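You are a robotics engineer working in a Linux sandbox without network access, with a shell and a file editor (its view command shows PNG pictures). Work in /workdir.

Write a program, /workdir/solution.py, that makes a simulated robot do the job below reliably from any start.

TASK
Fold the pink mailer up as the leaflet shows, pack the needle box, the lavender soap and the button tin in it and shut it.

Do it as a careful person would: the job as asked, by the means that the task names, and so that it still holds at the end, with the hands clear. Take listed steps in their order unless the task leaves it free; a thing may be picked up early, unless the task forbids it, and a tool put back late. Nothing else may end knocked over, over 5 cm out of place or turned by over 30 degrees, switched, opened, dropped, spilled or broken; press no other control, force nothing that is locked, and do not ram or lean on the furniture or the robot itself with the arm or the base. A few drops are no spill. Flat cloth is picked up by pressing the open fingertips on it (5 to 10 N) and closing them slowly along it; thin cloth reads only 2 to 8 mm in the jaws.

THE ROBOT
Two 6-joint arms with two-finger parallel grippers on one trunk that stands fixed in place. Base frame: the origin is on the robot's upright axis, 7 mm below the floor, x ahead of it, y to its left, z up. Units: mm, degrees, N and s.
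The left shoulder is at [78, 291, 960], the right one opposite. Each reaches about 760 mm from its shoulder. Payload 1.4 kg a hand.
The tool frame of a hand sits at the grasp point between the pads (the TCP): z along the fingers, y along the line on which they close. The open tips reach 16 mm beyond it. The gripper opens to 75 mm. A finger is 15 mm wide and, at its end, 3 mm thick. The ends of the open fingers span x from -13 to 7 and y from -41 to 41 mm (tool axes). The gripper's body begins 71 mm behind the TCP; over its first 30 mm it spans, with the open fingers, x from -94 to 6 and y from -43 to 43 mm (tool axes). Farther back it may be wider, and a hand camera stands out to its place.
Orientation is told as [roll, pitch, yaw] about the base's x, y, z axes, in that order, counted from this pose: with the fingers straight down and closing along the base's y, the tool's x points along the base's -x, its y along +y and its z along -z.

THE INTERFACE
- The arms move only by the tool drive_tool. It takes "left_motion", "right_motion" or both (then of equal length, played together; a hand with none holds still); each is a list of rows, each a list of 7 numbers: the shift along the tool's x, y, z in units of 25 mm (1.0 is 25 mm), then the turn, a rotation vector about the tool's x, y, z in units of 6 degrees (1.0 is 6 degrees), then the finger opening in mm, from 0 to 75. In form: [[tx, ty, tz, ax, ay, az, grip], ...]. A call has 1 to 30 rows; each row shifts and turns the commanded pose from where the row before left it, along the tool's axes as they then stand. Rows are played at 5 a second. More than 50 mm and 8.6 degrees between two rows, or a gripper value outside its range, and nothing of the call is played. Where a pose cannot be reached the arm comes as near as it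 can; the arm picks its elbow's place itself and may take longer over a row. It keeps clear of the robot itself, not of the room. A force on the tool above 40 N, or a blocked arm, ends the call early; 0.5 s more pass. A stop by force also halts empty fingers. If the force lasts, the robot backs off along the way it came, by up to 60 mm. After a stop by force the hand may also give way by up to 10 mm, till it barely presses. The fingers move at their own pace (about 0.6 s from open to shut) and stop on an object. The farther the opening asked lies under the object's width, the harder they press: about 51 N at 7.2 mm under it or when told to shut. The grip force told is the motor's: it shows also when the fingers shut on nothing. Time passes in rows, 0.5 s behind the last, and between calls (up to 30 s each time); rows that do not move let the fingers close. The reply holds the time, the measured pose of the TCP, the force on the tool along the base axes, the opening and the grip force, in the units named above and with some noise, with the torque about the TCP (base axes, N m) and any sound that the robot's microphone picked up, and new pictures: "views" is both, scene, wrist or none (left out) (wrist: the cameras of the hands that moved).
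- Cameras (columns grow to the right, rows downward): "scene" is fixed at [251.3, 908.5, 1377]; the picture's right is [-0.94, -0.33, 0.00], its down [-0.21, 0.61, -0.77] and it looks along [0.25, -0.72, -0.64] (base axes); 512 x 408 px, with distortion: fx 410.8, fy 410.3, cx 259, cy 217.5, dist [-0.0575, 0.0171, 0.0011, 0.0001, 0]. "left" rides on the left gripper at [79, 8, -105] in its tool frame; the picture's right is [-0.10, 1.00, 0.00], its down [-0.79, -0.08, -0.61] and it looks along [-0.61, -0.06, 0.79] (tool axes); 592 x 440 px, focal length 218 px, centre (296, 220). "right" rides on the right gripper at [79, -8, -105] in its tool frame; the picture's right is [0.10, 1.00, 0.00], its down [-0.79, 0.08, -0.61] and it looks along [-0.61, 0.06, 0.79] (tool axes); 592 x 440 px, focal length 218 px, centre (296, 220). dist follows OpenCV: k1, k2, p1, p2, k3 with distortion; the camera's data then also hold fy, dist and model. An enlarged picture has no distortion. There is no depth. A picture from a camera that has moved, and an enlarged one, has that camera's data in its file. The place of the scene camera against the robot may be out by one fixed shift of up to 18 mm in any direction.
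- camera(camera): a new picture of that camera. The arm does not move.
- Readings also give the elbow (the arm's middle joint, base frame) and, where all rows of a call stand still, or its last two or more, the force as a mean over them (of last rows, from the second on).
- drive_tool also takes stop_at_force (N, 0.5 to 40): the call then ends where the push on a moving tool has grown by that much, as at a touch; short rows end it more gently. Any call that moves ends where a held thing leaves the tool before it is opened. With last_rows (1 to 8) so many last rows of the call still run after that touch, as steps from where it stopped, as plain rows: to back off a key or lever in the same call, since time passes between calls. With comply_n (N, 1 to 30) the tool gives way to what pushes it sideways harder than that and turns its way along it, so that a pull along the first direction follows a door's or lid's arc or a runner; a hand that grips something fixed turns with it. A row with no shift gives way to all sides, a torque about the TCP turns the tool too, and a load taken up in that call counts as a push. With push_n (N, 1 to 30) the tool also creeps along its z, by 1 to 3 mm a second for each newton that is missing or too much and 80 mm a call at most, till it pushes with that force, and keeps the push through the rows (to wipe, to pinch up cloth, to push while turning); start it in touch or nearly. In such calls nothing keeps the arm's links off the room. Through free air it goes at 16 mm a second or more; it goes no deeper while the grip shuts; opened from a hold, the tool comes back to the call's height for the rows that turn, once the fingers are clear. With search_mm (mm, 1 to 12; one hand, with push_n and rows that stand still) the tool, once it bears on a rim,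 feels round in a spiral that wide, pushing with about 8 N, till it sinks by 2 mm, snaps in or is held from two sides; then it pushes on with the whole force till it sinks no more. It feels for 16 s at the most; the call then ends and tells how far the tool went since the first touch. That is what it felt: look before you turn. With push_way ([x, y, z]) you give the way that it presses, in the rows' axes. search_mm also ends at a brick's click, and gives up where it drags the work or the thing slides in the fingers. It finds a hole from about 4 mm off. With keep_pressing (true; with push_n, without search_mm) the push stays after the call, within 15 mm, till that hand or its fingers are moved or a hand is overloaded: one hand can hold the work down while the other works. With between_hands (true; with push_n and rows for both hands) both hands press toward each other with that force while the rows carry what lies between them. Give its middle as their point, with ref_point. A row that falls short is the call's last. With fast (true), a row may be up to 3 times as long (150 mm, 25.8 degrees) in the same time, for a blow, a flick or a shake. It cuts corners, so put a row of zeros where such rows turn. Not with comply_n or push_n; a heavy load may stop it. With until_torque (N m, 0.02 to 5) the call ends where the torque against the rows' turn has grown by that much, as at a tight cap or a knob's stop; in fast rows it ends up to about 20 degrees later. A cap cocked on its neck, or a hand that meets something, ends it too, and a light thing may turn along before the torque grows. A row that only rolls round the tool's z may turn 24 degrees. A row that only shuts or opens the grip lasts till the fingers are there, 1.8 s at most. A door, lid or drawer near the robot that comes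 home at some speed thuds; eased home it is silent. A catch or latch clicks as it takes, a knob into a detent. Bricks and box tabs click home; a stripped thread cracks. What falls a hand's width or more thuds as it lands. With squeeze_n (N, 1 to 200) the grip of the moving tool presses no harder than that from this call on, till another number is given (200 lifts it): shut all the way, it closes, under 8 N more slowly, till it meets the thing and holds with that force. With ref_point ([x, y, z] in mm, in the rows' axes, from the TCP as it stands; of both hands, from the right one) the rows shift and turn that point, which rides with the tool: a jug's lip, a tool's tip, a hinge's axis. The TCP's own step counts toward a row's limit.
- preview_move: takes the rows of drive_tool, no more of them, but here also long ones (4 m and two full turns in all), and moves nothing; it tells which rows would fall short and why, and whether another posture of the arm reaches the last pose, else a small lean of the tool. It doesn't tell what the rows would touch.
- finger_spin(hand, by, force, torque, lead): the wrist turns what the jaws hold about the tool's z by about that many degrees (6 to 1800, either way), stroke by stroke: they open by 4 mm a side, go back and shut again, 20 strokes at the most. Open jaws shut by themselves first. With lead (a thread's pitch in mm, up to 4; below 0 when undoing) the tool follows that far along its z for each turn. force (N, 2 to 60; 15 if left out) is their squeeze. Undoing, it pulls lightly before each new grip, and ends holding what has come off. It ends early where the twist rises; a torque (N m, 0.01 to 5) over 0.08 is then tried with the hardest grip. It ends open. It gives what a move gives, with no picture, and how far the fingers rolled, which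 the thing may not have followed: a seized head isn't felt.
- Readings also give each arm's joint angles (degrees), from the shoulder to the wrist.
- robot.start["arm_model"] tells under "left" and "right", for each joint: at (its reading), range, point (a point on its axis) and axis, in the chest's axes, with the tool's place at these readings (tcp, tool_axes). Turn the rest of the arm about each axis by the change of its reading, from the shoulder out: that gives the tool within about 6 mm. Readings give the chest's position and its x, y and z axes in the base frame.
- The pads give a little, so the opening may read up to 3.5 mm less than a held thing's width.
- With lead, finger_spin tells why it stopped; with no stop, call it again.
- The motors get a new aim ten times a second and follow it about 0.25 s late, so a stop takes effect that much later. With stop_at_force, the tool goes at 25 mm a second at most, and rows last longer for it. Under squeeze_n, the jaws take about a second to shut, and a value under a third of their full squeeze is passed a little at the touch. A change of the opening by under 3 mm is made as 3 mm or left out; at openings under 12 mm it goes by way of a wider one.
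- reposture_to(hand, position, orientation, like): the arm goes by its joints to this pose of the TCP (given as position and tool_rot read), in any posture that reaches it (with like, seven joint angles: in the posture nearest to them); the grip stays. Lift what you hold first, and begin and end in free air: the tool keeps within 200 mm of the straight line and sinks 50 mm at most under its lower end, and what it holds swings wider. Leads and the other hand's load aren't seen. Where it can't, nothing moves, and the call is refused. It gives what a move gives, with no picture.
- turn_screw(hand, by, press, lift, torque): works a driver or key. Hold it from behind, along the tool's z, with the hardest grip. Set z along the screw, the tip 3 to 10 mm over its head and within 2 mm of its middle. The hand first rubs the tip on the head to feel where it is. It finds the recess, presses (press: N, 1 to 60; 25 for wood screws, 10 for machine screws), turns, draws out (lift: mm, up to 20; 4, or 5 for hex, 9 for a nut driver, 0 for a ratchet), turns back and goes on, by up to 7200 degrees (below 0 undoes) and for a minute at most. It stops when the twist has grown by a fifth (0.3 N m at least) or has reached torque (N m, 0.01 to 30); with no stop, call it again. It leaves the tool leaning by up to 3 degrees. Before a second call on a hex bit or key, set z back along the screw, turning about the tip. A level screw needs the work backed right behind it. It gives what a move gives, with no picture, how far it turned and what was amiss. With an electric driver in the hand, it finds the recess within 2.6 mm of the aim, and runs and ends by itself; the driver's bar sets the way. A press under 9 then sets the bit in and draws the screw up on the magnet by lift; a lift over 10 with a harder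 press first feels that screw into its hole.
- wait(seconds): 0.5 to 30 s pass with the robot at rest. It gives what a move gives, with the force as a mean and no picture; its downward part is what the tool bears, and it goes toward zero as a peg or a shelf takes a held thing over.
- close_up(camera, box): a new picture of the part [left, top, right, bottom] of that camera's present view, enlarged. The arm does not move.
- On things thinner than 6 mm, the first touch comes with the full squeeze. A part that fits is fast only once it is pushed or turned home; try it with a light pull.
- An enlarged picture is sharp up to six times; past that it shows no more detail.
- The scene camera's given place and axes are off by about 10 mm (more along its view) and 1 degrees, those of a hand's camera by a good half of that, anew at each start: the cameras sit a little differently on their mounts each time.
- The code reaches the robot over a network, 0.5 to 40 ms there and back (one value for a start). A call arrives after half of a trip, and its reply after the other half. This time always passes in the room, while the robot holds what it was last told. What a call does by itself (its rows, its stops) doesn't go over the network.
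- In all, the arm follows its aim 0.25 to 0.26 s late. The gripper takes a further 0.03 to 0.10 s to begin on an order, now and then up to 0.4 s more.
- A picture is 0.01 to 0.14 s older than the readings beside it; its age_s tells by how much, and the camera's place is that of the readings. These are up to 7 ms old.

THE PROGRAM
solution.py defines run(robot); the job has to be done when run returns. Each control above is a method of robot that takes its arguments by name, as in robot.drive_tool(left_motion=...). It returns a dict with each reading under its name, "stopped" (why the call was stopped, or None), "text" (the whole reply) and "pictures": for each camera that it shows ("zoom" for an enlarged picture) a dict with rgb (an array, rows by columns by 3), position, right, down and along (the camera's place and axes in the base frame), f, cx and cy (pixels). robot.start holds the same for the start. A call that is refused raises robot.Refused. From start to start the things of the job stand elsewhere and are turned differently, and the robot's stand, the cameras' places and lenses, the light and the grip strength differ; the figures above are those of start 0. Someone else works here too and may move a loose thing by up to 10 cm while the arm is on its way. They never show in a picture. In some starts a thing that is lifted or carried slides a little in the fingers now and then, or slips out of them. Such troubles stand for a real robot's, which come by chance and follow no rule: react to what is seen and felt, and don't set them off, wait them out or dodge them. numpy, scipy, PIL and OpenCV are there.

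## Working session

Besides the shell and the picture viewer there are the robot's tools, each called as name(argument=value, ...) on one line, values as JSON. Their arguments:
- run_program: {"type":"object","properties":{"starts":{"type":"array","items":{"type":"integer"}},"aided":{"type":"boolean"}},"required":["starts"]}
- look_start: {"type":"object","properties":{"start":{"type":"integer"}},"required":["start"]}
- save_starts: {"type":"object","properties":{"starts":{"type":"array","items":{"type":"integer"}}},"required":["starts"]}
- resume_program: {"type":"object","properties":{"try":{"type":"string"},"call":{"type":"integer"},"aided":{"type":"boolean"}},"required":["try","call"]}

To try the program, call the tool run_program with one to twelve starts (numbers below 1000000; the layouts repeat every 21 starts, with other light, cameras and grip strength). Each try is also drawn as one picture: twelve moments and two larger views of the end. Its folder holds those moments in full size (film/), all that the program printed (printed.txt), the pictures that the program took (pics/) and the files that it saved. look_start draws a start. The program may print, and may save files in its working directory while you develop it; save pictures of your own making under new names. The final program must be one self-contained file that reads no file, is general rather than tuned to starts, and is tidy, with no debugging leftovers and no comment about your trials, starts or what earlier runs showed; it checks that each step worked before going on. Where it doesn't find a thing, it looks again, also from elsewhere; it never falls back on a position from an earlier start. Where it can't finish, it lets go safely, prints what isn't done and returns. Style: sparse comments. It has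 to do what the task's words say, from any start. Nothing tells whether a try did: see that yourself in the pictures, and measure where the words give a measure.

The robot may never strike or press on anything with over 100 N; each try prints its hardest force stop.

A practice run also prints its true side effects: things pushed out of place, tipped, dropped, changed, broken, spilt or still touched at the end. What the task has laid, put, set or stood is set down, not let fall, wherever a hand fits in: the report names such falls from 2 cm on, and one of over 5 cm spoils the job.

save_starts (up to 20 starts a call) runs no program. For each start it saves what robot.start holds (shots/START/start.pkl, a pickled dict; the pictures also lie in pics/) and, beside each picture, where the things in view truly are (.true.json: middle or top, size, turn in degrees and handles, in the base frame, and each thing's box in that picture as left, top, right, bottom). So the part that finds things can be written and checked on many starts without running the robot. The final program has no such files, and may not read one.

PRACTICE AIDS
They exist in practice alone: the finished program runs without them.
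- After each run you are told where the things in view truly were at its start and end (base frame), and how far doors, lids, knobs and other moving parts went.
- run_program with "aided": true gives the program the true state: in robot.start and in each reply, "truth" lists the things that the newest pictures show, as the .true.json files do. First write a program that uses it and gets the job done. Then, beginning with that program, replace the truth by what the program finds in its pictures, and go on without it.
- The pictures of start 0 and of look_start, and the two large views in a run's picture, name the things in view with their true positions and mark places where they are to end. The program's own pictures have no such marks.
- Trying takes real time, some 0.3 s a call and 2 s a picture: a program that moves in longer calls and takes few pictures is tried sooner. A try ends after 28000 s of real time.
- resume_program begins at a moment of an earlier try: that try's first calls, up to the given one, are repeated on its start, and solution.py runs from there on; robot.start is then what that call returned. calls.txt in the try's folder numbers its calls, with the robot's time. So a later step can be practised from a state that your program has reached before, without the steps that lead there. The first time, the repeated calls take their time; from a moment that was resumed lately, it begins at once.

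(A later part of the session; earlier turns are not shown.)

run_program(starts=[21,23,25,26,28,29,34,35,36,38,39,40], aided=true)

```text
start 21: the program ran to its end; ended at 1904 s after 804 calls; force stops 1, the hardest at 44 N; side effects: none; picture: runs/118_start21/film.png
truly, at the start (base frame, mm): pink mailer middle [424.0, 273.0, 738.0], turned -23.0 degrees; needle box middle [448.0, -164.0, 753.0], turned -107.0 degrees; pink mailer inside top [425.0, 276.0, 740.0], turned -23.0 degrees; lavender soap middle [536.0, -198.0, 753.0], turned -116.0 degrees; button tin middle [359.0, -130.0, 753.0], turned -111.0 degrees; pink mailer left front ear middle [278.0, 235.0, 738.0], turned to -0.0 degrees (shut 90.0, open 0.0); pink mailer front wall middle [388.0, 187.0, 738.0], turned to 0.0 degrees (shut 90.0, open 0.0); pink mailer left outer wall middle [299.0, 325.0, 738.0], turned to -0.0 degrees (shut 90.0, open 0.0); pink mailer left wall top middle [263.0, 341.0, 738.0], turned to 0.0 degrees (shut 90.0, open 0.0); pink mailer right front ear middle [499.0, 142.0, 738.0], turned to -0.0 degrees (shut 90.0, open 0.0); pink mailer left inner wall middle [227.0, 356.0, 738.0], turned to 0.0 degrees (shut 90.0, open 0.0); pink mailer left back ear middle [349.0, 404.0, 738.0], turned to 0.0 degrees (shut 90.0, open 0.0); pink mailer back wall middle [460.0, 359.0, 738.0], turned to -0.0 degrees (shut 90.0, open 0.0); pink mailer right outer wall middle [548.0, 220.0, 738.0], turned to -0.0 degrees (shut 90.0, open 0.0); pink mailer right wall top middle [585.0, 205.0, 738.0], turned to 0.0 degrees (shut 90.0, open 0.0); narrow cream board middle [448.0, -164.0, 741.0], turned -111.0 degrees
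truly, at the end (base frame, mm): pink mailer middle [395.0, 78.0, 738.0], turned -80.0 degrees; pink mailer left wall top middle [378.0, 172.0, 811.0], turned to 87.8 degrees (shut 90.0, open 0.0); pink mailer left outer wall middle [377.0, 175.0, 775.0], turned to 89.6 degrees (shut 90.0, open 0.0); pink mailer left lid wing middle [381.0, 163.0, 782.0], turned to 92.0 degrees (shut 90.0, open 0.0); narrow cream board middle [448.0, -164.0, 741.0], turned -111.0 degrees; pink mailer lid middle [395.0, 78.0, 809.0], turned to 91.4 degrees (shut 90.0, open 0.0); pink mailer front wall middle [339.0, 68.0, 774.0], turned to 89.3 degrees (shut 90.0, open 0.0); pink mailer tuck flap middle [342.0, 68.0, 773.0], turned to 88.3 degrees (shut 90.0, open 0.0); pink mailer back wall middle [450.0, 88.0, 775.0], turned to 91.0 degrees (shut 90.0, open 0.0)
truly, parts that move: pink mailer left front ear turns from 90 (shut) to 0 (open) degrees: -0 at the start, -34.6 to 143.8 on the way, 89.5 at the end; pink mailer front wall turns from 90 (shut) to 0 (open) degrees: 0 at the start, 0 to 149 on the way, 89.3 at the end; pink mailer left outer wall turns from 90 (shut) to 0 (open) degrees: -0 at the start, -0 to 90.3 on the way, 89.6 at the end; pink mailer left wall top turns from 90 (shut) to 0 (open) degrees: 0 at the start, -1 to 90.7 on the way, 87.8 at the end; pink mailer right front ear turns from 90 (shut) to 0 (open) degrees: -0 at the start, -34.6 to 143.5 on the way, 89.5 at the end; pink mailer left inner wall turns from 90 (shut) to 0 (open) degrees: 0 at the start, 0 to 134.4 on the way, 91.6 at the end; pink mailer left back ear turns from 90 (shut) to 0 (open) degrees: 0 at the start, -19.9 to 144.3 on the way, 89.5 at the end; pink mailer back wall turns from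 90 (shut) to 0 (open) degrees: -0 at the start, -0.4 to 143.9 on the way, 91 at the end
The mailer is folded, packed and shut.
DONE

start 23: the program ran to its end; ended at 2244 s after 931 calls; force stops 0; side effects: none; picture: runs/118_start23/film.png
truly, at the start (base frame, mm): pink mailer middle [360.0, 378.0, 749.0], turned -66.0 degrees; needle box middle [606.0, 18.0, 763.0], turned -10.0 degrees; pink mailer inside top [364.0, 379.0, 750.0], turned -66.0 degrees; lavender soap middle [628.0, 111.0, 764.0], turned -19.0 degrees; button tin middle [583.0, -74.0, 764.0], turned -14.0 degrees; pink mailer front wall middle [276.0, 340.0, 749.0], turned to 0.0 degrees (shut 90.0, open 0.0); pink mailer right front ear middle [326.0, 231.0, 749.0], turned to -0.0 degrees (shut 90.0, open 0.0); pink mailer right outer wall middle [416.0, 255.0, 749.0], turned to -0.0 degrees (shut 90.0, open 0.0); pink mailer left front ear middle [227.0, 450.0, 749.0], turned to -0.0 degrees (shut 90.0, open 0.0); pink mailer right wall top middle [432.0, 219.0, 749.0], turned to 0.0 degrees (shut 90.0, open 0.0); pink mailer back wall middle [445.0, 416.0, 749.0], turned to -0.0 degrees (shut 90.0, open 0.0); pink mailer right inner wall middle [448.0, 183.0, 749.0], turned to 0.0 degrees (shut 90.0, open 0.0); pink mailer left outer wall middle [304.0, 501.0, 749.0], turned to -0.0 degrees (shut 90.0, open 0.0); pink mailer right back ear middle [493.0, 306.0, 749.0], turned to 0.0 degrees (shut 90.0, open 0.0); pink mailer left wall top middle [288.0, 537.0, 749.0], turned to 0.0 degrees (shut 90.0, open 0.0); pink mailer left back ear middle [394.0, 525.0, 749.0], turned to 0.0 degrees (shut 90.0, open 0.0)
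truly, at the end (base frame, mm): pink mailer middle [410.0, -21.0, 749.0], turned -75.0 degrees; pink mailer right wall top middle [435.0, -113.0, 821.0], turned to 93.2 degrees (shut 90.0, open 0.0); pink mailer right front ear middle [404.0, -121.0, 784.0], turned to 89.5 degrees (shut 90.0, open 0.0); pink mailer right outer wall middle [435.0, -116.0, 785.0], turned to 89.6 degrees (shut 90.0, open 0.0); pink mailer left wall top middle [386.0, 71.0, 822.0], turned to 90.9 degrees (shut 90.0, open 0.0); pink mailer right inner wall middle [434.0, -110.0, 785.0], turned to 86.2 degrees (shut 90.0, open 0.0); pink mailer right lid wing middle [434.0, -103.0, 792.0], turned to 94.3 degrees (shut 90.0, open 0.0); pink mailer left outer wall middle [385.0, 74.0, 785.0], turned to 89.6 degrees (shut 90.0, open 0.0); pink mailer left inner wall middle [387.0, 67.0, 786.0], turned to 88.6 degrees (shut 90.0, open 0.0); pink mailer left lid wing middle [391.0, 61.0, 792.0], turned to 95.3 degrees (shut 90.0, open 0.0); pink mailer front wall middle [355.0, -36.0, 785.0], turned to 89.3 degrees (shut 90.0, open 0.0); pink mailer tuck flap middle [358.0, -35.0, 784.0], turned to 88.3 degrees (shut 90.0, open 0.0); pink mailer lid middle [411.0, -21.0, 819.0], turned to 91.4 degrees (shut 90.0, open 0.0)
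truly, parts that move: pink mailer front wall turns from 90 (shut) to 0 (open) degrees: 0 at the start, 0 to 148 on the way, 89.3 at the end; pink mailer right front ear turns from 90 (shut) to 0 (open) degrees: -0 at the start, -30.4 to 144.6 on the way, 89.5 at the end; pink mailer right outer wall turns from 90 (shut) to 0 (open) degrees: -0 at the start, -0 to 90.4 on the way, 89.6 at the end; pink mailer left front ear turns from 90 (shut) to 0 (open) degrees: -0 at the start, -30.4 to 144.6 on the way, 89.5 at the end; pink mailer right wall top turns from 90 (shut) to 0 (open) degrees: 0 at the start, -1 to 94.9 on the way, 93.2 at the end; pink mailer back wall turns from 90 (shut) to 0 (open) degrees: -0 at the start, -1.2 to 145.3 on the way, 91 at the end; pink mailer right inner wall turns from 90 (shut) to 0 (open) degrees: 0 at the start, 0 to 132 on the way, 86.2 at the end; pink mailer left outer wall turns from 90 (shut) to 0 (open) degrees: -0 at the start, -0 to 90.3 on the way, 89.6 at the end
The mailer is folded, packed and shut.
DONE

start 25: the program ran to its end; ended at 1769 s after 788 calls; force stops 0; side effects: none; picture: runs/118_start25/film.png
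truly, at the start (base frame, mm): pink mailer middle [402.0, 229.0, 741.0], turned -148.0 degrees; needle box middle [359.0, -264.0, 756.0], turned 16.0 degrees; pink mailer inside top [404.0, 225.0, 743.0], turned -148.0 degrees; lavender soap middle [338.0, -171.0, 756.0], turned 7.0 degrees; button tin middle [379.0, -357.0, 756.0], turned 12.0 degrees; pink mailer right outer wall middle [287.0, 158.0, 741.0], turned to -0.0 degrees (shut 90.0, open 0.0); narrow cream board middle [359.0, -264.0, 744.0], turned 12.0 degrees; pink mailer right back ear middle [347.0, 88.0, 741.0], turned to 0.0 degrees (shut 90.0, open 0.0); pink mailer back wall middle [450.0, 149.0, 741.0], turned to -0.0 degrees (shut 90.0, open 0.0); pink mailer right wall top middle [253.0, 137.0, 741.0], turned to 0.0 degrees (shut 90.0, open 0.0); pink mailer right front ear middle [251.0, 244.0, 741.0], turned to -0.0 degrees (shut 90.0, open 0.0); pink mailer front wall middle [353.0, 308.0, 741.0], turned to 0.0 degrees (shut 90.0, open 0.0); pink mailer right inner wall middle [219.0, 117.0, 741.0], turned to 0.0 degrees (shut 90.0, open 0.0); pink mailer right lid wing middle [401.0, 12.0, 741.0], turned to 0.0 degrees (shut 90.0, open 0.0); pink mailer lid middle [498.0, 72.0, 741.0], turned to -0.0 degrees (shut 90.0, open 0.0); pink mailer left back ear middle [552.0, 214.0, 741.0], turned to 0.0 degrees (shut 90.0, open 0.0)
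truly, at the end (base frame, mm): narrow cream board middle [359.0, -264.0, 744.0], turned 12.0 degrees; pink mailer right wall top middle [483.0, -129.0, 814.0], turned to 93.1 degrees (shut 90.0, open 0.0); pink mailer right front ear middle [453.0, -140.0, 777.0], turned to 89.5 degrees (shut 90.0, open 0.0); pink mailer right outer wall middle [484.0, -132.0, 778.0], turned to 89.6 degrees (shut 90.0, open 0.0); pink mailer right inner wall middle [482.0, -125.0, 778.0], turned to 86.3 degrees (shut 90.0, open 0.0); pink mailer right lid wing middle [481.0, -119.0, 785.0], turned to 93.7 degrees (shut 90.0, open 0.0); pink mailer left wall top middle [418.0, 50.0, 814.0], turned to 88.0 degrees (shut 90.0, open 0.0); pink mailer front wall middle [397.0, -59.0, 778.0], turned to 89.3 degrees (shut 90.0, open 0.0); pink mailer tuck flap middle [400.0, -58.0, 777.0], turned to 88.3 degrees (shut 90.0, open 0.0); pink mailer left outer wall middle [417.0, 53.0, 778.0], turned to 89.6 degrees (shut 90.0, open 0.0); pink mailer lid middle [451.0, -39.0, 812.0], turned to 91.4 degrees (shut 90.0, open 0.0); pink mailer left lid wing middle [424.0, 41.0, 785.0], turned to 94.1 degrees (shut 90.0, open 0.0)
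truly, parts that move: pink mailer right outer wall turns from 90 (shut) to 0 (open) degrees: -0 at the start, -0 to 90.4 on the way, 89.6 at the end; pink mailer right back ear turns from 90 (shut) to 0 (open) degrees: 0 at the start, -27.9 to 142.8 on the way, 89.5 at the end; pink mailer back wall turns from 90 (shut) to 0 (open) degrees: -0 at the start, -1.1 to 147.3 on the way, 91 at the end; pink mailer right wall top turns from 90 (shut) to 0 (open) degrees: 0 at the start, -1 to 94.5 on the way, 93.1 at the end; pink mailer right front ear turns from 90 (shut) to 0 (open) degrees: -0 at the start, -48.3 to 144 on the way, 89.5 at the end; pink mailer front wall turns from 90 (shut) to 0 (open) degrees: 0 at the start, 0 to 152.6 on the way, 89.3 at the end; pink mailer right inner wall turns from 90 (shut) to 0 (open) degrees: 0 at the start, 0 to 131.5 on the way, 86.3 at the end; pink mailer right lid wing turns from 90 (shut) to 0 (open) degrees: 0 at the start, 0 to 168.2 on the way, 93.7 at the end
The mailer is folded, packed and shut.
DONE

start 26: the program ran to its end; ended at 2251 s after 1018 calls; force stops 1, the hardest at 40 N; side effects: none; picture: runs/118_start26/film.png
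truly, at the start (base frame, mm): pink mailer middle [447.0, 288.0, 733.0], turned -128.0 degrees; needle box middle [536.0, -220.0, 747.0], turned -111.0 degrees; pink mailer inside top [450.0, 286.0, 734.0], turned -128.0 degrees; lavender soap middle [622.0, -261.0, 748.0], turned -120.0 degrees; button tin middle [450.0, -180.0, 748.0], turned -115.0 degrees; pink mailer right inner wall middle [315.0, 120.0, 733.0], turned to 0.0 degrees (shut 90.0, open 0.0); pink mailer right wall top middle [339.0, 151.0, 733.0], turned to 0.0 degrees (shut 90.0, open 0.0); pink mailer right outer wall middle [364.0, 182.0, 733.0], turned to -0.0 degrees (shut 90.0, open 0.0); pink mailer right front ear middle [301.0, 250.0, 733.0], turned to -0.0 degrees (shut 90.0, open 0.0); pink mailer right back ear middle [445.0, 137.0, 733.0], turned to 0.0 degrees (shut 90.0, open 0.0); pink mailer front wall middle [374.0, 345.0, 733.0], turned to 0.0 degrees (shut 90.0, open 0.0); pink mailer right lid wing middle [521.0, 85.0, 733.0], turned to 0.0 degrees (shut 90.0, open 0.0); pink mailer back wall middle [520.0, 231.0, 733.0], turned to -0.0 degrees (shut 90.0, open 0.0); pink mailer lid middle [592.0, 174.0, 733.0], turned to -0.0 degrees (shut 90.0, open 0.0); narrow cream board middle [536.0, -220.0, 735.0], turned -115.0 degrees; pink mailer left front ear middle [449.0, 439.0, 733.0], turned to -0.0 degrees (shut 90.0, open 0.0)
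truly, at the end (base frame, mm): pink mailer left wall top middle [281.0, 237.0, 806.0], turned to 88.5 degrees (shut 90.0, open 0.0); pink mailer left lid wing middle [288.0, 230.0, 777.0], turned to 93.7 degrees (shut 90.0, open 0.0); pink mailer left outer wall middle [279.0, 239.0, 770.0], turned to 89.6 degrees (shut 90.0, open 0.0); pink mailer back wall middle [383.0, 194.0, 770.0], turned to 91.0 degrees (shut 90.0, open 0.0); pink mailer lid middle [338.0, 161.0, 804.0], turned to 91.4 degrees (shut 90.0, open 0.0); pink mailer front wall middle [293.0, 127.0, 769.0], turned to 89.4 degrees (shut 90.0, open 0.0); pink mailer right wall top middle [395.0, 85.0, 806.0], turned to 93.0 degrees (shut 90.0, open 0.0); narrow cream board middle [536.0, -220.0, 735.0], turned -115.0 degrees; pink mailer right inner wall middle [393.0, 88.0, 770.0], turned to 86.4 degrees (shut 90.0, open 0.0); pink mailer right outer wall middle [397.0, 82.0, 770.0], turned to 89.6 degrees (shut 90.0, open 0.0)
truly, parts that move: pink mailer right inner wall turns from 90 (shut) to 0 (open) degrees: 0 at the start, 0 to 129.4 on the way, 86.4 at the end; pink mailer right wall top turns from 90 (shut) to 0 (open) degrees: 0 at the start, 0 to 94.2 on the way, 93 at the end; pink mailer right outer wall turns from 90 (shut) to 0 (open) degrees: -0 at the start, -0 to 91.7 on the way, 89.6 at the end; pink mailer right front ear turns from 90 (shut) to 0 (open) degrees: -0 at the start, -51.6 to 144.4 on the way, 89.5 at the end; pink mailer right back ear turns from 90 (shut) to 0 (open) degrees: 0 at the start, -15.3 to 145.9 on the way, 89.5 at the end; pink mailer front wall turns from 90 (shut) to 0 (open) degrees: 0 at the start, 0 to 153.3 on the way, 89.4 at the end; pink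 mailer right lid wing turns from 90 (shut) to 0 (open) degrees: 0 at the start, -0.3 to 166.5 on the way, 90.2 at the end; pink mailer back wall turns from 90 (shut) to 0 (open) degrees: -0 at the start, -0.9 to 142.5 on the way, 91 at the end
The mailer is folded, packed and shut.
DONE

start 28: the program ran to its end; ended at 557 s after 180 calls; force stops 3, the hardest at 49 N; side effects: none; picture: runs/118_start28/film.png
truly, at the start (base frame, mm): pink mailer middle [356.0, 199.0, 745.0], turned -69.0 degrees; needle box middle [564.0, -96.0, 759.0], turned -50.0 degrees; pink mailer inside top [360.0, 201.0, 746.0], turned -69.0 degrees; lavender soap middle [641.0, -39.0, 760.0], turned -59.0 degrees; button tin middle [488.0, -152.0, 760.0], turned -54.0 degrees; pink mailer front wall middle [269.0, 166.0, 745.0], turned to 0.0 degrees (shut 90.0, open 0.0); pink mailer right front ear middle [313.0, 54.0, 745.0], turned to -0.0 degrees (shut 90.0, open 0.0); pink mailer right outer wall middle [404.0, 73.0, 745.0], turned to -0.0 degrees (shut 90.0, open 0.0); pink mailer left front ear middle [227.0, 278.0, 745.0], turned to -0.0 degrees (shut 90.0, open 0.0); pink mailer back wall middle [443.0, 233.0, 745.0], turned to -0.0 degrees (shut 90.0, open 0.0); pink mailer right wall top middle [419.0, 36.0, 745.0], turned to 0.0 degrees (shut 90.0, open 0.0); pink mailer left outer wall middle [307.0, 325.0, 745.0], turned to -0.0 degrees (shut 90.0, open 0.0); pink mailer right back ear middle [484.0, 120.0, 745.0], turned to 0.0 degrees (shut 90.0, open 0.0); pink mailer right inner wall middle [433.0, -1.0, 745.0], turned to 0.0 degrees (shut 90.0, open 0.0); pink mailer left wall top middle [293.0, 362.0, 745.0], turned to 0.0 degrees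 (shut 90.0, open 0.0); pink mailer left back ear middle [398.0, 344.0, 745.0], turned to 0.0 degrees (shut 90.0, open 0.0)
truly, at the end (base frame, mm): pink mailer middle [363.0, 183.0, 745.0], turned -40.0 degrees; needle box middle [564.0, -96.0, 759.0], turned -50.0 degrees; pink mailer inside top [366.0, 186.0, 746.0], turned -40.0 degrees; lavender soap middle [641.0, -39.0, 760.0], turned -59.0 degrees; button tin middle [488.0, -152.0, 760.0], turned -54.0 degrees; pink mailer left lid wing middle [392.0, 396.0, 761.0], turned to 0.9 degrees (shut 90.0, open 0.0); pink mailer left back ear middle [330.0, 331.0, 745.0], turned to 0.0 degrees (shut 90.0, open 0.0); pink mailer tuck flap middle [534.0, 387.0, 785.0], turned to 0.8 degrees (shut 90.0, open 0.0); pink mailer lid middle [480.0, 323.0, 760.0], turned to 16.2 degrees (shut 90.0, open 0.0); pink mailer left wall top middle [229.0, 295.0, 745.0], turned to -0.0 degrees (shut 90.0, open 0.0); pink mailer left outer wall middle [260.0, 270.0, 745.0], turned to 0.2 degrees (shut 90.0, open 0.0); pink mailer left inner wall middle [199.0, 321.0, 745.0], turned to 0.0 degrees (shut 90.0, open 0.0); pink mailer back wall middle [423.0, 255.0, 745.0], turned to -0.0 degrees (shut 90.0, open 0.0); pink mailer left front ear middle [213.0, 191.0, 754.0], turned to 0.0 degrees (shut 90.0, open 0.0); pink mailer right lid wing middle [568.0, 249.0, 760.0], turned to -0.0 degrees (shut 90.0, open 0.0); pink mailer right back ear middle [514.0, 176.0, 745.0], turned to 0.0 degrees (shut 90.0, open 0.0)
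truly, parts that move: pink mailer front wall turns from 90 (shut) to 0 (open) degrees: 0 at the start, 0 to 47.6 on the way, 14.4 at the end; pink mailer right front ear turns from 90 (shut) to 0 (open) degrees: -0 at the start, -0 to -0 on the way, 0 at the end; pink mailer right outer wall turns from 90 (shut) to 0 (open) degrees: -0 at the start, -0 to 0.6 on the way, 0 at the end; pink mailer left front ear turns from 90 (shut) to 0 (open) degrees: -0 at the start, -0 to -0 on the way, 0 at the end; pink mailer back wall turns from 90 (shut) to 0 (open) degrees: -0 at the start, -1.1 to 12.1 on the way, -0 at the end; pink mailer right wall top turns from 90 (shut) to 0 (open) degrees: 0 at the start, -0.2 to 0 on the way, -0.2 at the end; pink mailer left outer wall turns from 90 (shut) to 0 (open) degrees: -0 at the start, -0 to 0.6 on the way, 0.2 at the end; pink mailer right back ear turns from 90 (shut) to 0 (open) degrees: 0 at the start, 0 to 0 on the way, 0 at the end
Stopped: fold_front keeps failing. Not done: folding the mailer up, packing the needle box, packing the lavender soap, packing the button tin, shutting the mailer
DONE

start 29: the program ran to its end; ended at 1723 s after 766 calls; force stops 0; side effects: none; picture: runs/118_start29/film.png
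truly, at the start (base frame, mm): pink mailer middle [448.0, 91.0, 748.0], turned -105.0 degrees; needle box middle [539.0, -342.0, 763.0], turned 143.0 degrees; pink mailer inside top [452.0, 90.0, 750.0], turned -105.0 degrees; lavender soap middle [477.0, -414.0, 763.0], turned 134.0 degrees; button tin middle [601.0, -270.0, 763.0], turned 139.0 degrees; pink mailer right front ear middle [328.0, -1.0, 748.0], turned to -0.0 degrees (shut 90.0, open 0.0); pink mailer front wall middle [359.0, 115.0, 748.0], turned to 0.0 degrees (shut 90.0, open 0.0); pink mailer right outer wall middle [413.0, -40.0, 748.0], turned to -0.0 degrees (shut 90.0, open 0.0); pink mailer right wall top middle [403.0, -78.0, 748.0], turned to 0.0 degrees (shut 90.0, open 0.0); pink mailer left front ear middle [391.0, 231.0, 748.0], turned to -0.0 degrees (shut 90.0, open 0.0); pink mailer right inner wall middle [392.0, -116.0, 748.0], turned to 0.0 degrees (shut 90.0, open 0.0); pink mailer left outer wall middle [483.0, 221.0, 748.0], turned to -0.0 degrees (shut 90.0, open 0.0); pink mailer right back ear middle [505.0, -49.0, 748.0], turned to 0.0 degrees (shut 90.0, open 0.0); pink mailer back wall middle [538.0, 66.0, 748.0], turned to -0.0 degrees (shut 90.0, open 0.0); pink mailer left wall top middle [494.0, 260.0, 748.0], turned to 0.0 degrees (shut 90.0, open 0.0); pink mailer left back ear middle [568.0, 183.0, 748.0], turned to 0.0 degrees (shut 90.0, open 0.0)
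truly, at the end (base frame, mm): narrow cream board middle [539.0, -342.0, 751.0], turned 139.0 degrees; pink mailer right wall top middle [469.0, -116.0, 821.0], turned to 93.8 degrees (shut 90.0, open 0.0); pink mailer right front ear middle [439.0, -127.0, 784.0], turned to 89.5 degrees (shut 90.0, open 0.0); pink mailer right outer wall middle [470.0, -119.0, 785.0], turned to 89.6 degrees (shut 90.0, open 0.0); pink mailer right inner wall middle [468.0, -112.0, 785.0], turned to 85.6 degrees (shut 90.0, open 0.0); pink mailer right lid wing middle [468.0, -107.0, 792.0], turned to 91.4 degrees (shut 90.0, open 0.0); pink mailer left wall top middle [400.0, 62.0, 821.0], turned to 90.5 degrees (shut 90.0, open 0.0); pink mailer left outer wall middle [398.0, 65.0, 785.0], turned to 89.6 degrees (shut 90.0, open 0.0); pink mailer left lid wing middle [405.0, 54.0, 792.0], turned to 91.2 degrees (shut 90.0, open 0.0); pink mailer front wall middle [381.0, -48.0, 785.0], turned to 89.3 degrees (shut 90.0, open 0.0); pink mailer tuck flap middle [384.0, -47.0, 784.0], turned to 88.3 degrees (shut 90.0, open 0.0); pink mailer lid middle [435.0, -27.0, 819.0], turned to 91.4 degrees (shut 90.0, open 0.0)
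truly, parts that move: pink mailer right front ear turns from 90 (shut) to 0 (open) degrees: -0 at the start, -53.2 to 144.9 on the way, 89.5 at the end; pink mailer front wall turns from 90 (shut) to 0 (open) degrees: 0 at the start, 0 to 153.9 on the way, 89.3 at the end; pink mailer right outer wall turns from 90 (shut) to 0 (open) degrees: -0 at the start, -0 to 91.9 on the way, 89.6 at the end; pink mailer right wall top turns from 90 (shut) to 0 (open) degrees: 0 at the start, -0.7 to 94.8 on the way, 93.8 at the end; pink mailer left front ear turns from 90 (shut) to 0 (open) degrees: -0 at the start, -53.2 to 145.2 on the way, 89.5 at the end; pink mailer right inner wall turns from 90 (shut) to 0 (open) degrees: 0 at the start, 0 to 138.1 on the way, 85.6 at the end; pink mailer left outer wall turns from 90 (shut) to 0 (open) degrees: -0 at the start, -0 to 90.4 on the way, 89.6 at the end; pink mailer right back ear turns from 90 (shut) to 0 (open) degrees: 0 at the start, -10.4 to 143.3 on the way, 89.5 at the end
The mailer is folded, packed and shut.
DONE

start 34: the program ran to its end; ended at 1768 s after 771 calls; force stops 0; side effects: none; picture: runs/118_start34/film.png
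truly, at the start (base frame, mm): pink mailer middle [427.0, 121.0, 737.0], turned -63.0 degrees; needle box middle [382.0, -280.0, 752.0], turned 104.0 degrees; pink mailer inside top [430.0, 123.0, 739.0], turned -63.0 degrees; lavender soap middle [289.0, -296.0, 752.0], turned 95.0 degrees; button tin middle [476.0, -264.0, 752.0], turned 100.0 degrees; pink mailer front wall middle [344.0, 79.0, 737.0], turned to 0.0 degrees (shut 90.0, open 0.0); narrow cream board middle [382.0, -280.0, 740.0], turned 100.0 degrees; pink mailer left front ear middle [291.0, 187.0, 737.0], turned to -0.0 degrees (shut 90.0, open 0.0); pink mailer right front ear middle [398.0, -28.0, 737.0], turned to -0.0 degrees (shut 90.0, open 0.0); pink mailer left outer wall middle [366.0, 241.0, 737.0], turned to -0.0 degrees (shut 90.0, open 0.0); pink mailer right outer wall middle [487.0, 0.0, 737.0], turned to -0.0 degrees (shut 90.0, open 0.0); pink mailer left wall top middle [348.0, 277.0, 737.0], turned to 0.0 degrees (shut 90.0, open 0.0); pink mailer back wall middle [510.0, 162.0, 737.0], turned to -0.0 degrees (shut 90.0, open 0.0); pink mailer right wall top middle [505.0, -36.0, 737.0], turned to 0.0 degrees (shut 90.0, open 0.0); pink mailer right inner wall middle [522.0, -71.0, 737.0], turned to 0.0 degrees (shut 90.0, open 0.0); pink mailer left inner wall middle [331.0, 312.0, 737.0], turned to 0.0 degrees (shut 90.0, open 0.0)
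truly, at the end (base frame, mm): pink mailer middle [418.0, -20.0, 737.0], turned -67.0 degrees; narrow cream board middle [383.0, -279.0, 740.0], turned 100.0 degrees; pink mailer right wall top middle [455.0, -107.0, 810.0], turned to 93.2 degrees (shut 90.0, open 0.0); pink mailer right front ear middle [426.0, -120.0, 773.0], turned to 89.5 degrees (shut 90.0, open 0.0); pink mailer right outer wall middle [456.0, -110.0, 774.0], turned to 89.6 degrees (shut 90.0, open 0.0); pink mailer right inner wall middle [453.0, -104.0, 774.0], turned to 86.2 degrees (shut 90.0, open 0.0); pink mailer right lid wing middle [453.0, -97.0, 781.0], turned to 94.1 degrees (shut 90.0, open 0.0); pink mailer left wall top middle [381.0, 68.0, 810.0], turned to 90.3 degrees (shut 90.0, open 0.0); pink mailer left outer wall middle [380.0, 71.0, 774.0], turned to 89.6 degrees (shut 90.0, open 0.0); pink mailer left lid wing middle [386.0, 61.0, 781.0], turned to 91.4 degrees (shut 90.0, open 0.0); pink mailer front wall middle [365.0, -42.0, 773.0], turned to 89.3 degrees (shut 90.0, open 0.0); pink mailer lid middle [418.0, -19.0, 808.0], turned to 91.4 degrees (shut 90.0, open 0.0)
truly, parts that move: pink mailer front wall turns from 90 (shut) to 0 (open) degrees: 0 at the start, 0 to 150.3 on the way, 89.3 at the end; pink mailer left front ear turns from 90 (shut) to 0 (open) degrees: -0 at the start, -40.6 to 145 on the way, 89.5 at the end; pink mailer right front ear turns from 90 (shut) to 0 (open) degrees: -0 at the start, -36.7 to 144.6 on the way, 89.5 at the end; pink mailer left outer wall turns from 90 (shut) to 0 (open) degrees: -0 at the start, -0 to 90.3 on the way, 89.6 at the end; pink mailer right outer wall turns from 90 (shut) to 0 (open) degrees: -0 at the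 start, -0 to 92.4 on the way, 89.6 at the end; pink mailer left wall top turns from 90 (shut) to 0 (open) degrees: 0 at the start, -1.8 to 94.2 on the way, 90.3 at the end; pink mailer back wall turns from 90 (shut) to 0 (open) degrees: -0 at the start, -1.7 to 143.6 on the way, 91 at the end; pink mailer right wall top turns from 90 (shut) to 0 (open) degrees: 0 at the start, -1.2 to 94.9 on the way, 93.2 at the end
The mailer is folded, packed and shut.
DONE

start 35: the program ran to its end; ended at 925 s after 305 calls; force stops 0; side effects: none; picture: runs/118_start35/film.png
truly, at the start (base frame, mm): pink mailer middle [331.0, 326.0, 746.0], turned -72.0 degrees; needle box middle [515.0, -26.0, 761.0], turned -94.0 degrees; pink mailer inside top [334.0, 328.0, 748.0], turned -72.0 degrees; lavender soap middle [609.0, -39.0, 761.0], turned -103.0 degrees; button tin middle [421.0, -12.0, 761.0], turned -98.0 degrees; pink mailer front wall middle [242.0, 298.0, 746.0], turned to 0.0 degrees (shut 90.0, open 0.0); pink mailer back wall middle [419.0, 355.0, 746.0], turned to -0.0 degrees (shut 90.0, open 0.0); pink mailer right outer wall middle [373.0, 198.0, 746.0], turned to -0.0 degrees (shut 90.0, open 0.0); pink mailer right front ear middle [281.0, 184.0, 746.0], turned to -0.0 degrees (shut 90.0, open 0.0); pink mailer right back ear middle [455.0, 241.0, 746.0], turned to 0.0 degrees (shut 90.0, open 0.0); pink mailer right wall top middle [385.0, 160.0, 746.0], turned to 0.0 degrees (shut 90.0, open 0.0); pink mailer left outer wall middle [289.0, 455.0, 746.0], turned to -0.0 degrees (shut 90.0, open 0.0); pink mailer left front ear middle [206.0, 412.0, 746.0], turned to -0.0 degrees (shut 90.0, open 0.0); pink mailer left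 back ear middle [380.0, 469.0, 746.0], turned to 0.0 degrees (shut 90.0, open 0.0); pink mailer lid middle [506.0, 384.0, 746.0], turned to -0.0 degrees (shut 90.0, open 0.0); pink mailer right inner wall middle [397.0, 123.0, 746.0], turned to 0.0 degrees (shut 90.0, open 0.0)
truly, at the end (base frame, mm): pink mailer middle [398.0, 230.0, 790.0], turned -109.0 degrees; needle box middle [515.0, -26.0, 761.0], turned -94.0 degrees; pink mailer inside top [402.0, 229.0, 788.0], turned -109.0 degrees; lavender soap middle [609.0, -39.0, 761.0], turned -103.0 degrees; button tin middle [421.0, -12.0, 761.0], turned -98.0 degrees; pink mailer left front ear middle [418.0, 350.0, 862.0], turned to -11.4 degrees (shut 90.0, open 0.0); pink mailer front wall middle [383.0, 235.0, 859.0], turned to 81.2 degrees (shut 90.0, open 0.0); pink mailer left wall top middle [456.0, 395.0, 790.0], turned to -0.0 degrees (shut 90.0, open 0.0); pink mailer left outer wall middle [443.0, 357.0, 790.0], turned to 0.4 degrees (shut 90.0, open 0.0); pink mailer left inner wall middle [469.0, 432.0, 791.0], turned to -0.0 degrees (shut 90.0, open 0.0); pink mailer left back ear middle [506.0, 320.0, 758.0], turned to -4.1 degrees (shut 90.0, open 0.0); pink mailer right front ear middle [368.0, 136.0, 843.0], turned to 81.7 degrees (shut 90.0, open 0.0); pink mailer back wall middle [467.0, 206.0, 760.0], turned to 65.9 degrees (shut 90.0, open 0.0); pink mailer left lid wing middle [588.0, 285.0, 762.0], turned to 1.2 degrees (shut 90.0, open 0.0); pink mailer right outer wall middle [353.0, 103.0, 789.0], turned to -0.5 degrees (shut 90.0, open 0.0); pink mailer lid middle [550.0, 177.0, 761.0], turned to -29.3 degrees (shut 90.0, open 0.0)
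truly, parts that move: pink mailer front wall turns from 90 (shut) to 0 (open) degrees: 0 at the start, 0 to 147.4 on the way, 81.2 at the end; pink mailer back wall turns from 90 (shut) to 0 (open) degrees: -0 at the start, -0.5 to 145.3 on the way, 65.9 at the end; pink mailer right outer wall turns from 90 (shut) to 0 (open) degrees: -0 at the start, -0.6 to 1 on the way, -0.5 at the end; pink mailer right front ear turns from 90 (shut) to 0 (open) degrees: -0 at the start, -27.9 to 145.3 on the way, 81.7 at the end; pink mailer right back ear turns from 90 (shut) to 0 (open) degrees: 0 at the start, -23.2 to 0.5 on the way, -3.3 at the end; pink mailer right wall top turns from 90 (shut) to 0 (open) degrees: 0 at the start, -0.1 to 0.3 on the way, 0.2 at the end; pink mailer left outer wall turns from 90 (shut) to 0 (open) degrees: -0 at the start, -0 to 0.5 on the way, 0.4 at the end; pink mailer left front ear turns from 90 (shut) to 0 (open) degrees: -0 at the start, -27.9 to -0 on the way, -11.4 at the end
Stopped: the mailer is not to be seen. Not done: folding the mailer up, packing the needle box, packing the lavender soap, packing the button tin, shutting the mailer
DONE

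start 36: the program ran to its end; ended at 2035 s after 874 calls; force stops 1, the hardest at 40 N; side effects: none; picture: runs/118_start36/film.png
truly, at the start (base frame, mm): pink mailer middle [299.0, 142.0, 748.0], turned -65.0 degrees; needle box middle [433.0, -287.0, 762.0], turned 162.0 degrees; pink mailer inside top [303.0, 143.0, 749.0], turned -65.0 degrees; lavender soap middle [398.0, -375.0, 763.0], turned 153.0 degrees; button tin middle [468.0, -199.0, 763.0], turned 158.0 degrees; pink mailer right front ear middle [266.0, -6.0, 748.0], turned to -0.0 degrees (shut 90.0, open 0.0); pink mailer right outer wall middle [356.0, 19.0, 748.0], turned to -0.0 degrees (shut 90.0, open 0.0); pink mailer front wall middle [215.0, 103.0, 748.0], turned to 0.0 degrees (shut 90.0, open 0.0); pink mailer right wall top middle [372.0, -17.0, 748.0], turned to 0.0 degrees (shut 90.0, open 0.0); narrow cream board middle [433.0, -287.0, 750.0], turned 158.0 degrees; pink mailer right inner wall middle [389.0, -53.0, 748.0], turned to 0.0 degrees (shut 90.0, open 0.0); pink mailer right back ear middle [433.0, 71.0, 748.0], turned to 0.0 degrees (shut 90.0, open 0.0); pink mailer back wall middle [384.0, 180.0, 748.0], turned to -0.0 degrees (shut 90.0, open 0.0); pink mailer left front ear middle [166.0, 212.0, 748.0], turned to -0.0 degrees (shut 90.0, open 0.0); pink mailer left outer wall middle [243.0, 264.0, 748.0], turned to -0.0 degrees (shut 90.0, open 0.0); pink mailer right lid wing middle [514.0, 115.0, 748.0], turned to 0.0 degrees (shut 90.0, open 0.0)
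truly, at the end (base frame, mm): pink mailer middle [417.0, 6.0, 748.0], turned -68.0 degrees; narrow cream board middle [433.0, -287.0, 750.0], turned 158.0 degrees; pink mailer left wall top middle [382.0, 94.0, 821.0], turned to 91.6 degrees (shut 90.0, open 0.0); pink mailer left outer wall middle [381.0, 97.0, 784.0], turned to 89.6 degrees (shut 90.0, open 0.0); pink mailer left lid wing middle [387.0, 86.0, 791.0], turned to 93.2 degrees (shut 90.0, open 0.0); pink mailer right front ear middle [422.0, -94.0, 783.0], turned to 89.5 degrees (shut 90.0, open 0.0); pink mailer right wall top middle [452.0, -83.0, 821.0], turned to 93.2 degrees (shut 90.0, open 0.0); pink mailer right outer wall middle [453.0, -86.0, 784.0], turned to 89.6 degrees (shut 90.0, open 0.0); pink mailer right inner wall middle [450.0, -79.0, 784.0], turned to 86.3 degrees (shut 90.0, open 0.0)
truly, parts that move: pink mailer right front ear turns from 90 (shut) to 0 (open) degrees: -0 at the start, -31.9 to 143.4 on the way, 89.5 at the end; pink mailer right outer wall turns from 90 (shut) to 0 (open) degrees: -0 at the start, -0 to 92.6 on the way, 89.6 at the end; pink mailer front wall turns from 90 (shut) to 0 (open) degrees: 0 at the start, 0 to 149 on the way, 89.3 at the end; pink mailer right wall top turns from 90 (shut) to 0 (open) degrees: 0 at the start, -0.3 to 94.4 on the way, 93.2 at the end; pink mailer right inner wall turns from 90 (shut) to 0 (open) degrees: 0 at the start, 0 to 128.2 on the way, 86.3 at the end; pink mailer right back ear turns from 90 (shut) to 0 (open) degrees: 0 at the start, -18.3 to 145 on the way, 89.5 at the end; pink mailer back wall turns from 90 (shut) to 0 (open) degrees: -0 at the start, -1.3 to 143.4 on the way, 91 at the end; pink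 mailer left front ear turns from 90 (shut) to 0 (open) degrees: -0 at the start, -34.9 to 144.8 on the way, 89.5 at the end
Stopped: press_lid keeps failing. Not done: shutting the mailer
DONE

start 38: the program ran to its end; ended at 2020 s after 869 calls; force stops 0; side effects: none; picture: runs/118_start38/film.png
truly, at the start (base frame, mm): pink mailer middle [473.0, 138.0, 742.0], turned -36.0 degrees; needle box middle [463.0, -274.0, 757.0], turned -169.0 degrees; pink mailer inside top [475.0, 142.0, 744.0], turned -36.0 degrees; lavender soap middle [475.0, -368.0, 757.0], turned -178.0 degrees; button tin middle [451.0, -179.0, 757.0], turned -173.0 degrees; pink mailer left front ear middle [322.0, 136.0, 742.0], turned to -0.0 degrees (shut 90.0, open 0.0); pink mailer front wall middle [418.0, 64.0, 742.0], turned to 0.0 degrees (shut 90.0, open 0.0); pink mailer left outer wall middle [364.0, 218.0, 742.0], turned to -0.0 degrees (shut 90.0, open 0.0); pink mailer left wall top middle [332.0, 242.0, 742.0], turned to 0.0 degrees (shut 90.0, open 0.0); pink mailer left inner wall middle [300.0, 265.0, 742.0], turned to 0.0 degrees (shut 90.0, open 0.0); pink mailer right front ear middle [515.0, -7.0, 742.0], turned to -0.0 degrees (shut 90.0, open 0.0); pink mailer left back ear middle [430.0, 283.0, 742.0], turned to 0.0 degrees (shut 90.0, open 0.0); pink mailer back wall middle [528.0, 213.0, 742.0], turned to -0.0 degrees (shut 90.0, open 0.0); pink mailer right outer wall middle [582.0, 59.0, 742.0], turned to -0.0 degrees (shut 90.0, open 0.0); pink mailer right wall top middle [614.0, 35.0, 742.0], turned to 0.0 degrees (shut 90.0, open 0.0); narrow cream board middle [463.0, -274.0, 745.0], turned -173.0 degrees
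truly, at the end (base frame, mm): narrow cream board middle [464.0, -274.0, 745.0], turned -173.0 degrees; pink mailer left wall top middle [402.0, 95.0, 815.0], turned to 88.9 degrees (shut 90.0, open 0.0); pink mailer left outer wall middle [401.0, 98.0, 779.0], turned to 89.6 degrees (shut 90.0, open 0.0); pink mailer left lid wing middle [406.0, 85.0, 786.0], turned to 94.1 degrees (shut 90.0, open 0.0); pink mailer right wall top middle [447.0, -90.0, 815.0], turned to 93.2 degrees (shut 90.0, open 0.0); pink mailer right front ear middle [416.0, -98.0, 778.0], turned to 89.5 degrees (shut 90.0, open 0.0); pink mailer right outer wall middle [448.0, -93.0, 779.0], turned to 89.6 degrees (shut 90.0, open 0.0); pink mailer right inner wall middle [446.0, -86.0, 779.0], turned to 86.3 degrees (shut 90.0, open 0.0); pink mailer right lid wing middle [447.0, -80.0, 786.0], turned to 93.7 degrees (shut 90.0, open 0.0)
truly, parts that move: pink mailer left front ear turns from 90 (shut) to 0 (open) degrees: -0 at the start, -54.4 to 144.1 on the way, 89.5 at the end; pink mailer front wall turns from 90 (shut) to 0 (open) degrees: 0 at the start, 0 to 154.1 on the way, 89.4 at the end; pink mailer left outer wall turns from 90 (shut) to 0 (open) degrees: -0 at the start, -0 to 90.3 on the way, 89.6 at the end; pink mailer left wall top turns from 90 (shut) to 0 (open) degrees: 0 at the start, -0.6 to 91.4 on the way, 88.9 at the end; pink mailer left inner wall turns from 90 (shut) to 0 (open) degrees: 0 at the start, 0 to 132.2 on the way, 90.5 at the end; pink mailer right front ear turns from 90 (shut) to 0 (open) degrees: -0 at the start, -52.1 to 144.1 on the way, 89.5 at the end; pink mailer left back ear turns from 90 (shut) to 0 (open) degrees: 0 at the start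, -24.7 to 144.8 on the way, 89.5 at the end; pink mailer back wall turns from 90 (shut) to 0 (open) degrees: -0 at the start, -0.4 to 145.7 on the way, 90.9 at the end
The mailer is folded, packed and shut.
DONE

start 39: the program ran to its end; ended at 2062 s after 866 calls; force stops 0; side effects: none; picture: runs/118_start39/film.png
truly, at the start (base frame, mm): pink mailer middle [460.0, 276.0, 738.0], turned -99.0 degrees; needle box middle [513.0, -128.0, 753.0], turned -97.0 degrees; pink mailer inside top [464.0, 276.0, 740.0], turned -99.0 degrees; lavender soap middle [606.0, -147.0, 753.0], turned -106.0 degrees; button tin middle [420.0, -110.0, 753.0], turned -101.0 degrees; pink mailer right front ear middle [351.0, 172.0, 738.0], turned to -0.0 degrees (shut 90.0, open 0.0); pink mailer front wall middle [369.0, 291.0, 738.0], turned to 0.0 degrees (shut 90.0, open 0.0); pink mailer right outer wall middle [439.0, 143.0, 738.0], turned to -0.0 degrees (shut 90.0, open 0.0); pink mailer right wall top middle [433.0, 104.0, 738.0], turned to 0.0 degrees (shut 90.0, open 0.0); pink mailer left front ear middle [389.0, 409.0, 738.0], turned to -0.0 degrees (shut 90.0, open 0.0); pink mailer right inner wall middle [427.0, 65.0, 738.0], turned to 0.0 degrees (shut 90.0, open 0.0); pink mailer right back ear middle [532.0, 143.0, 738.0], turned to 0.0 degrees (shut 90.0, open 0.0); pink mailer back wall middle [552.0, 262.0, 738.0], turned to -0.0 degrees (shut 90.0, open 0.0); pink mailer left outer wall middle [481.0, 410.0, 738.0], turned to -0.0 degrees (shut 90.0, open 0.0); pink mailer left wall top middle [488.0, 449.0, 738.0], turned to 0.0 degrees (shut 90.0, open 0.0); pink mailer left back ear middle [570.0, 381.0, 738.0], turned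 to 0.0 degrees (shut 90.0, open 0.0)
truly, at the end (base frame, mm): pink mailer middle [391.0, 99.0, 738.0], turned -78.0 degrees; pink mailer left wall top middle [371.0, 192.0, 811.0], turned to 91.4 degrees (shut 90.0, open 0.0); pink mailer left outer wall middle [370.0, 196.0, 775.0], turned to 89.6 degrees (shut 90.0, open 0.0); pink mailer left lid wing middle [375.0, 183.0, 782.0], turned to 93.3 degrees (shut 90.0, open 0.0); pink mailer left inner wall middle [372.0, 189.0, 775.0], turned to 88.0 degrees (shut 90.0, open 0.0); pink mailer lid middle [391.0, 99.0, 809.0], turned to 91.4 degrees (shut 90.0, open 0.0); pink mailer back wall middle [446.0, 111.0, 775.0], turned to 91.0 degrees (shut 90.0, open 0.0); pink mailer front wall middle [336.0, 87.0, 774.0], turned to 89.3 degrees (shut 90.0, open 0.0); pink mailer tuck flap middle [339.0, 88.0, 773.0], turned to 88.3 degrees (shut 90.0, open 0.0); narrow cream board middle [513.0, -128.0, 741.0], turned -101.0 degrees
truly, parts that move: pink mailer right front ear turns from 90 (shut) to 0 (open) degrees: -0 at the start, -40.1 to 144.2 on the way, 89.5 at the end; pink mailer front wall turns from 90 (shut) to 0 (open) degrees: 0 at the start, 0 to 150.8 on the way, 89.3 at the end; pink mailer right outer wall turns from 90 (shut) to 0 (open) degrees: -0 at the start, -0 to 93.1 on the way, 89.6 at the end; pink mailer right wall top turns from 90 (shut) to 0 (open) degrees: 0 at the start, 0 to 94.9 on the way, 93.1 at the end; pink mailer left front ear turns from 90 (shut) to 0 (open) degrees: -0 at the start, -42.5 to 144.4 on the way, 89.5 at the end; pink mailer right inner wall turns from 90 (shut) to 0 (open) degrees: 0 at the start, 0 to 129.4 on the way, 86.3 at the end; pink mailer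 right back ear turns from 90 (shut) to 0 (open) degrees: 0 at the start, -13.5 to 143.9 on the way, 89.5 at the end; pink mailer back wall turns from 90 (shut) to 0 (open) degrees: -0 at the start, -1.1 to 141.6 on the way, 91 at the end
The mailer is folded, packed and shut.
DONE

start 40: the program ran to its end; ended at 2094 s after 863 calls; force stops 0; side effects: none; picture: runs/118_start40/film.png
truly, at the start (base frame, mm): pink mailer middle [446.0, 123.0, 743.0], turned -93.0 degrees; needle box middle [478.0, -289.0, 758.0], turned 49.0 degrees; pink mailer inside top [450.0, 123.0, 745.0], turned -93.0 degrees; lavender soap middle [411.0, -222.0, 758.0], turned 40.0 degrees; button tin middle [545.0, -357.0, 758.0], turned 45.0 degrees; pink mailer right front ear middle [349.0, 8.0, 743.0], turned to -0.0 degrees (shut 90.0, open 0.0); pink mailer front wall middle [353.0, 128.0, 743.0], turned to 0.0 degrees (shut 90.0, open 0.0); pink mailer right outer wall middle [439.0, -11.0, 743.0], turned to -0.0 degrees (shut 90.0, open 0.0); pink mailer right wall top middle [438.0, -51.0, 743.0], turned to 0.0 degrees (shut 90.0, open 0.0); pink mailer right inner wall middle [436.0, -90.0, 743.0], turned to 0.0 degrees (shut 90.0, open 0.0); pink mailer left front ear middle [360.0, 248.0, 743.0], turned to -0.0 degrees (shut 90.0, open 0.0); pink mailer right back ear middle [532.0, -1.0, 743.0], turned to 0.0 degrees (shut 90.0, open 0.0); pink mailer back wall middle [539.0, 119.0, 743.0], turned to -0.0 degrees (shut 90.0, open 0.0); pink mailer left outer wall middle [452.0, 258.0, 743.0], turned to -0.0 degrees (shut 90.0, open 0.0); pink mailer left wall top middle [454.0, 298.0, 743.0], turned to 0.0 degrees (shut 90.0, open 0.0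); pink mailer left back ear middle [543.0, 239.0, 743.0], turned to 0.0 degrees (shut 90.0, open 0.0)
truly, at the end (base frame, mm): pink mailer middle [417.0, 1.0, 743.0], turned -67.0 degrees; narrow cream board middle [478.0, -289.0, 746.0], turned 45.0 degrees; pink mailer left wall top middle [380.0, 89.0, 816.0], turned to 91.7 degrees (shut 90.0, open 0.0); pink mailer right wall top middle [455.0, -86.0, 816.0], turned to 92.4 degrees (shut 90.0, open 0.0); pink mailer right front ear middle [426.0, -99.0, 779.0], turned to 89.5 degrees (shut 90.0, open 0.0); pink mailer left outer wall middle [379.0, 92.0, 780.0], turned to 89.6 degrees (shut 90.0, open 0.0); pink mailer right outer wall middle [456.0, -90.0, 780.0], turned to 89.6 degrees (shut 90.0, open 0.0); pink mailer left lid wing middle [385.0, 81.0, 787.0], turned to 90.7 degrees (shut 90.0, open 0.0); pink mailer right inner wall middle [453.0, -83.0, 780.0], turned to 87.0 degrees (shut 90.0, open 0.0)
truly, parts that move: pink mailer right front ear turns from 90 (shut) to 0 (open) degrees: -0 at the start, -54.7 to 145.2 on the way, 89.5 at the end; pink mailer front wall turns from 90 (shut) to 0 (open) degrees: 0 at the start, 0 to 154.9 on the way, 89.3 at the end; pink mailer right outer wall turns from 90 (shut) to 0 (open) degrees: -0 at the start, -0 to 90.4 on the way, 89.6 at the end; pink mailer right wall top turns from 90 (shut) to 0 (open) degrees: 0 at the start, -0.1 to 94.4 on the way, 92.4 at the end; pink mailer right inner wall turns from 90 (shut) to 0 (open) degrees: 0 at the start, 0 to 127.9 on the way, 87 at the end; pink mailer left front ear turns from 90 (shut) to 0 (open) degrees: -0 at the start, -57.2 to 144.3 on the way, 89.5 at the end; pink mailer right back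 ear turns from 90 (shut) to 0 (open) degrees: 0 at the start, -18.7 to 144.8 on the way, 89.5 at the end; pink mailer back wall turns from 90 (shut) to 0 (open) degrees: -0 at the start, -0.4 to 143.6 on the way, 91 at the end
The mailer is folded, packed and shut.
DONE
```

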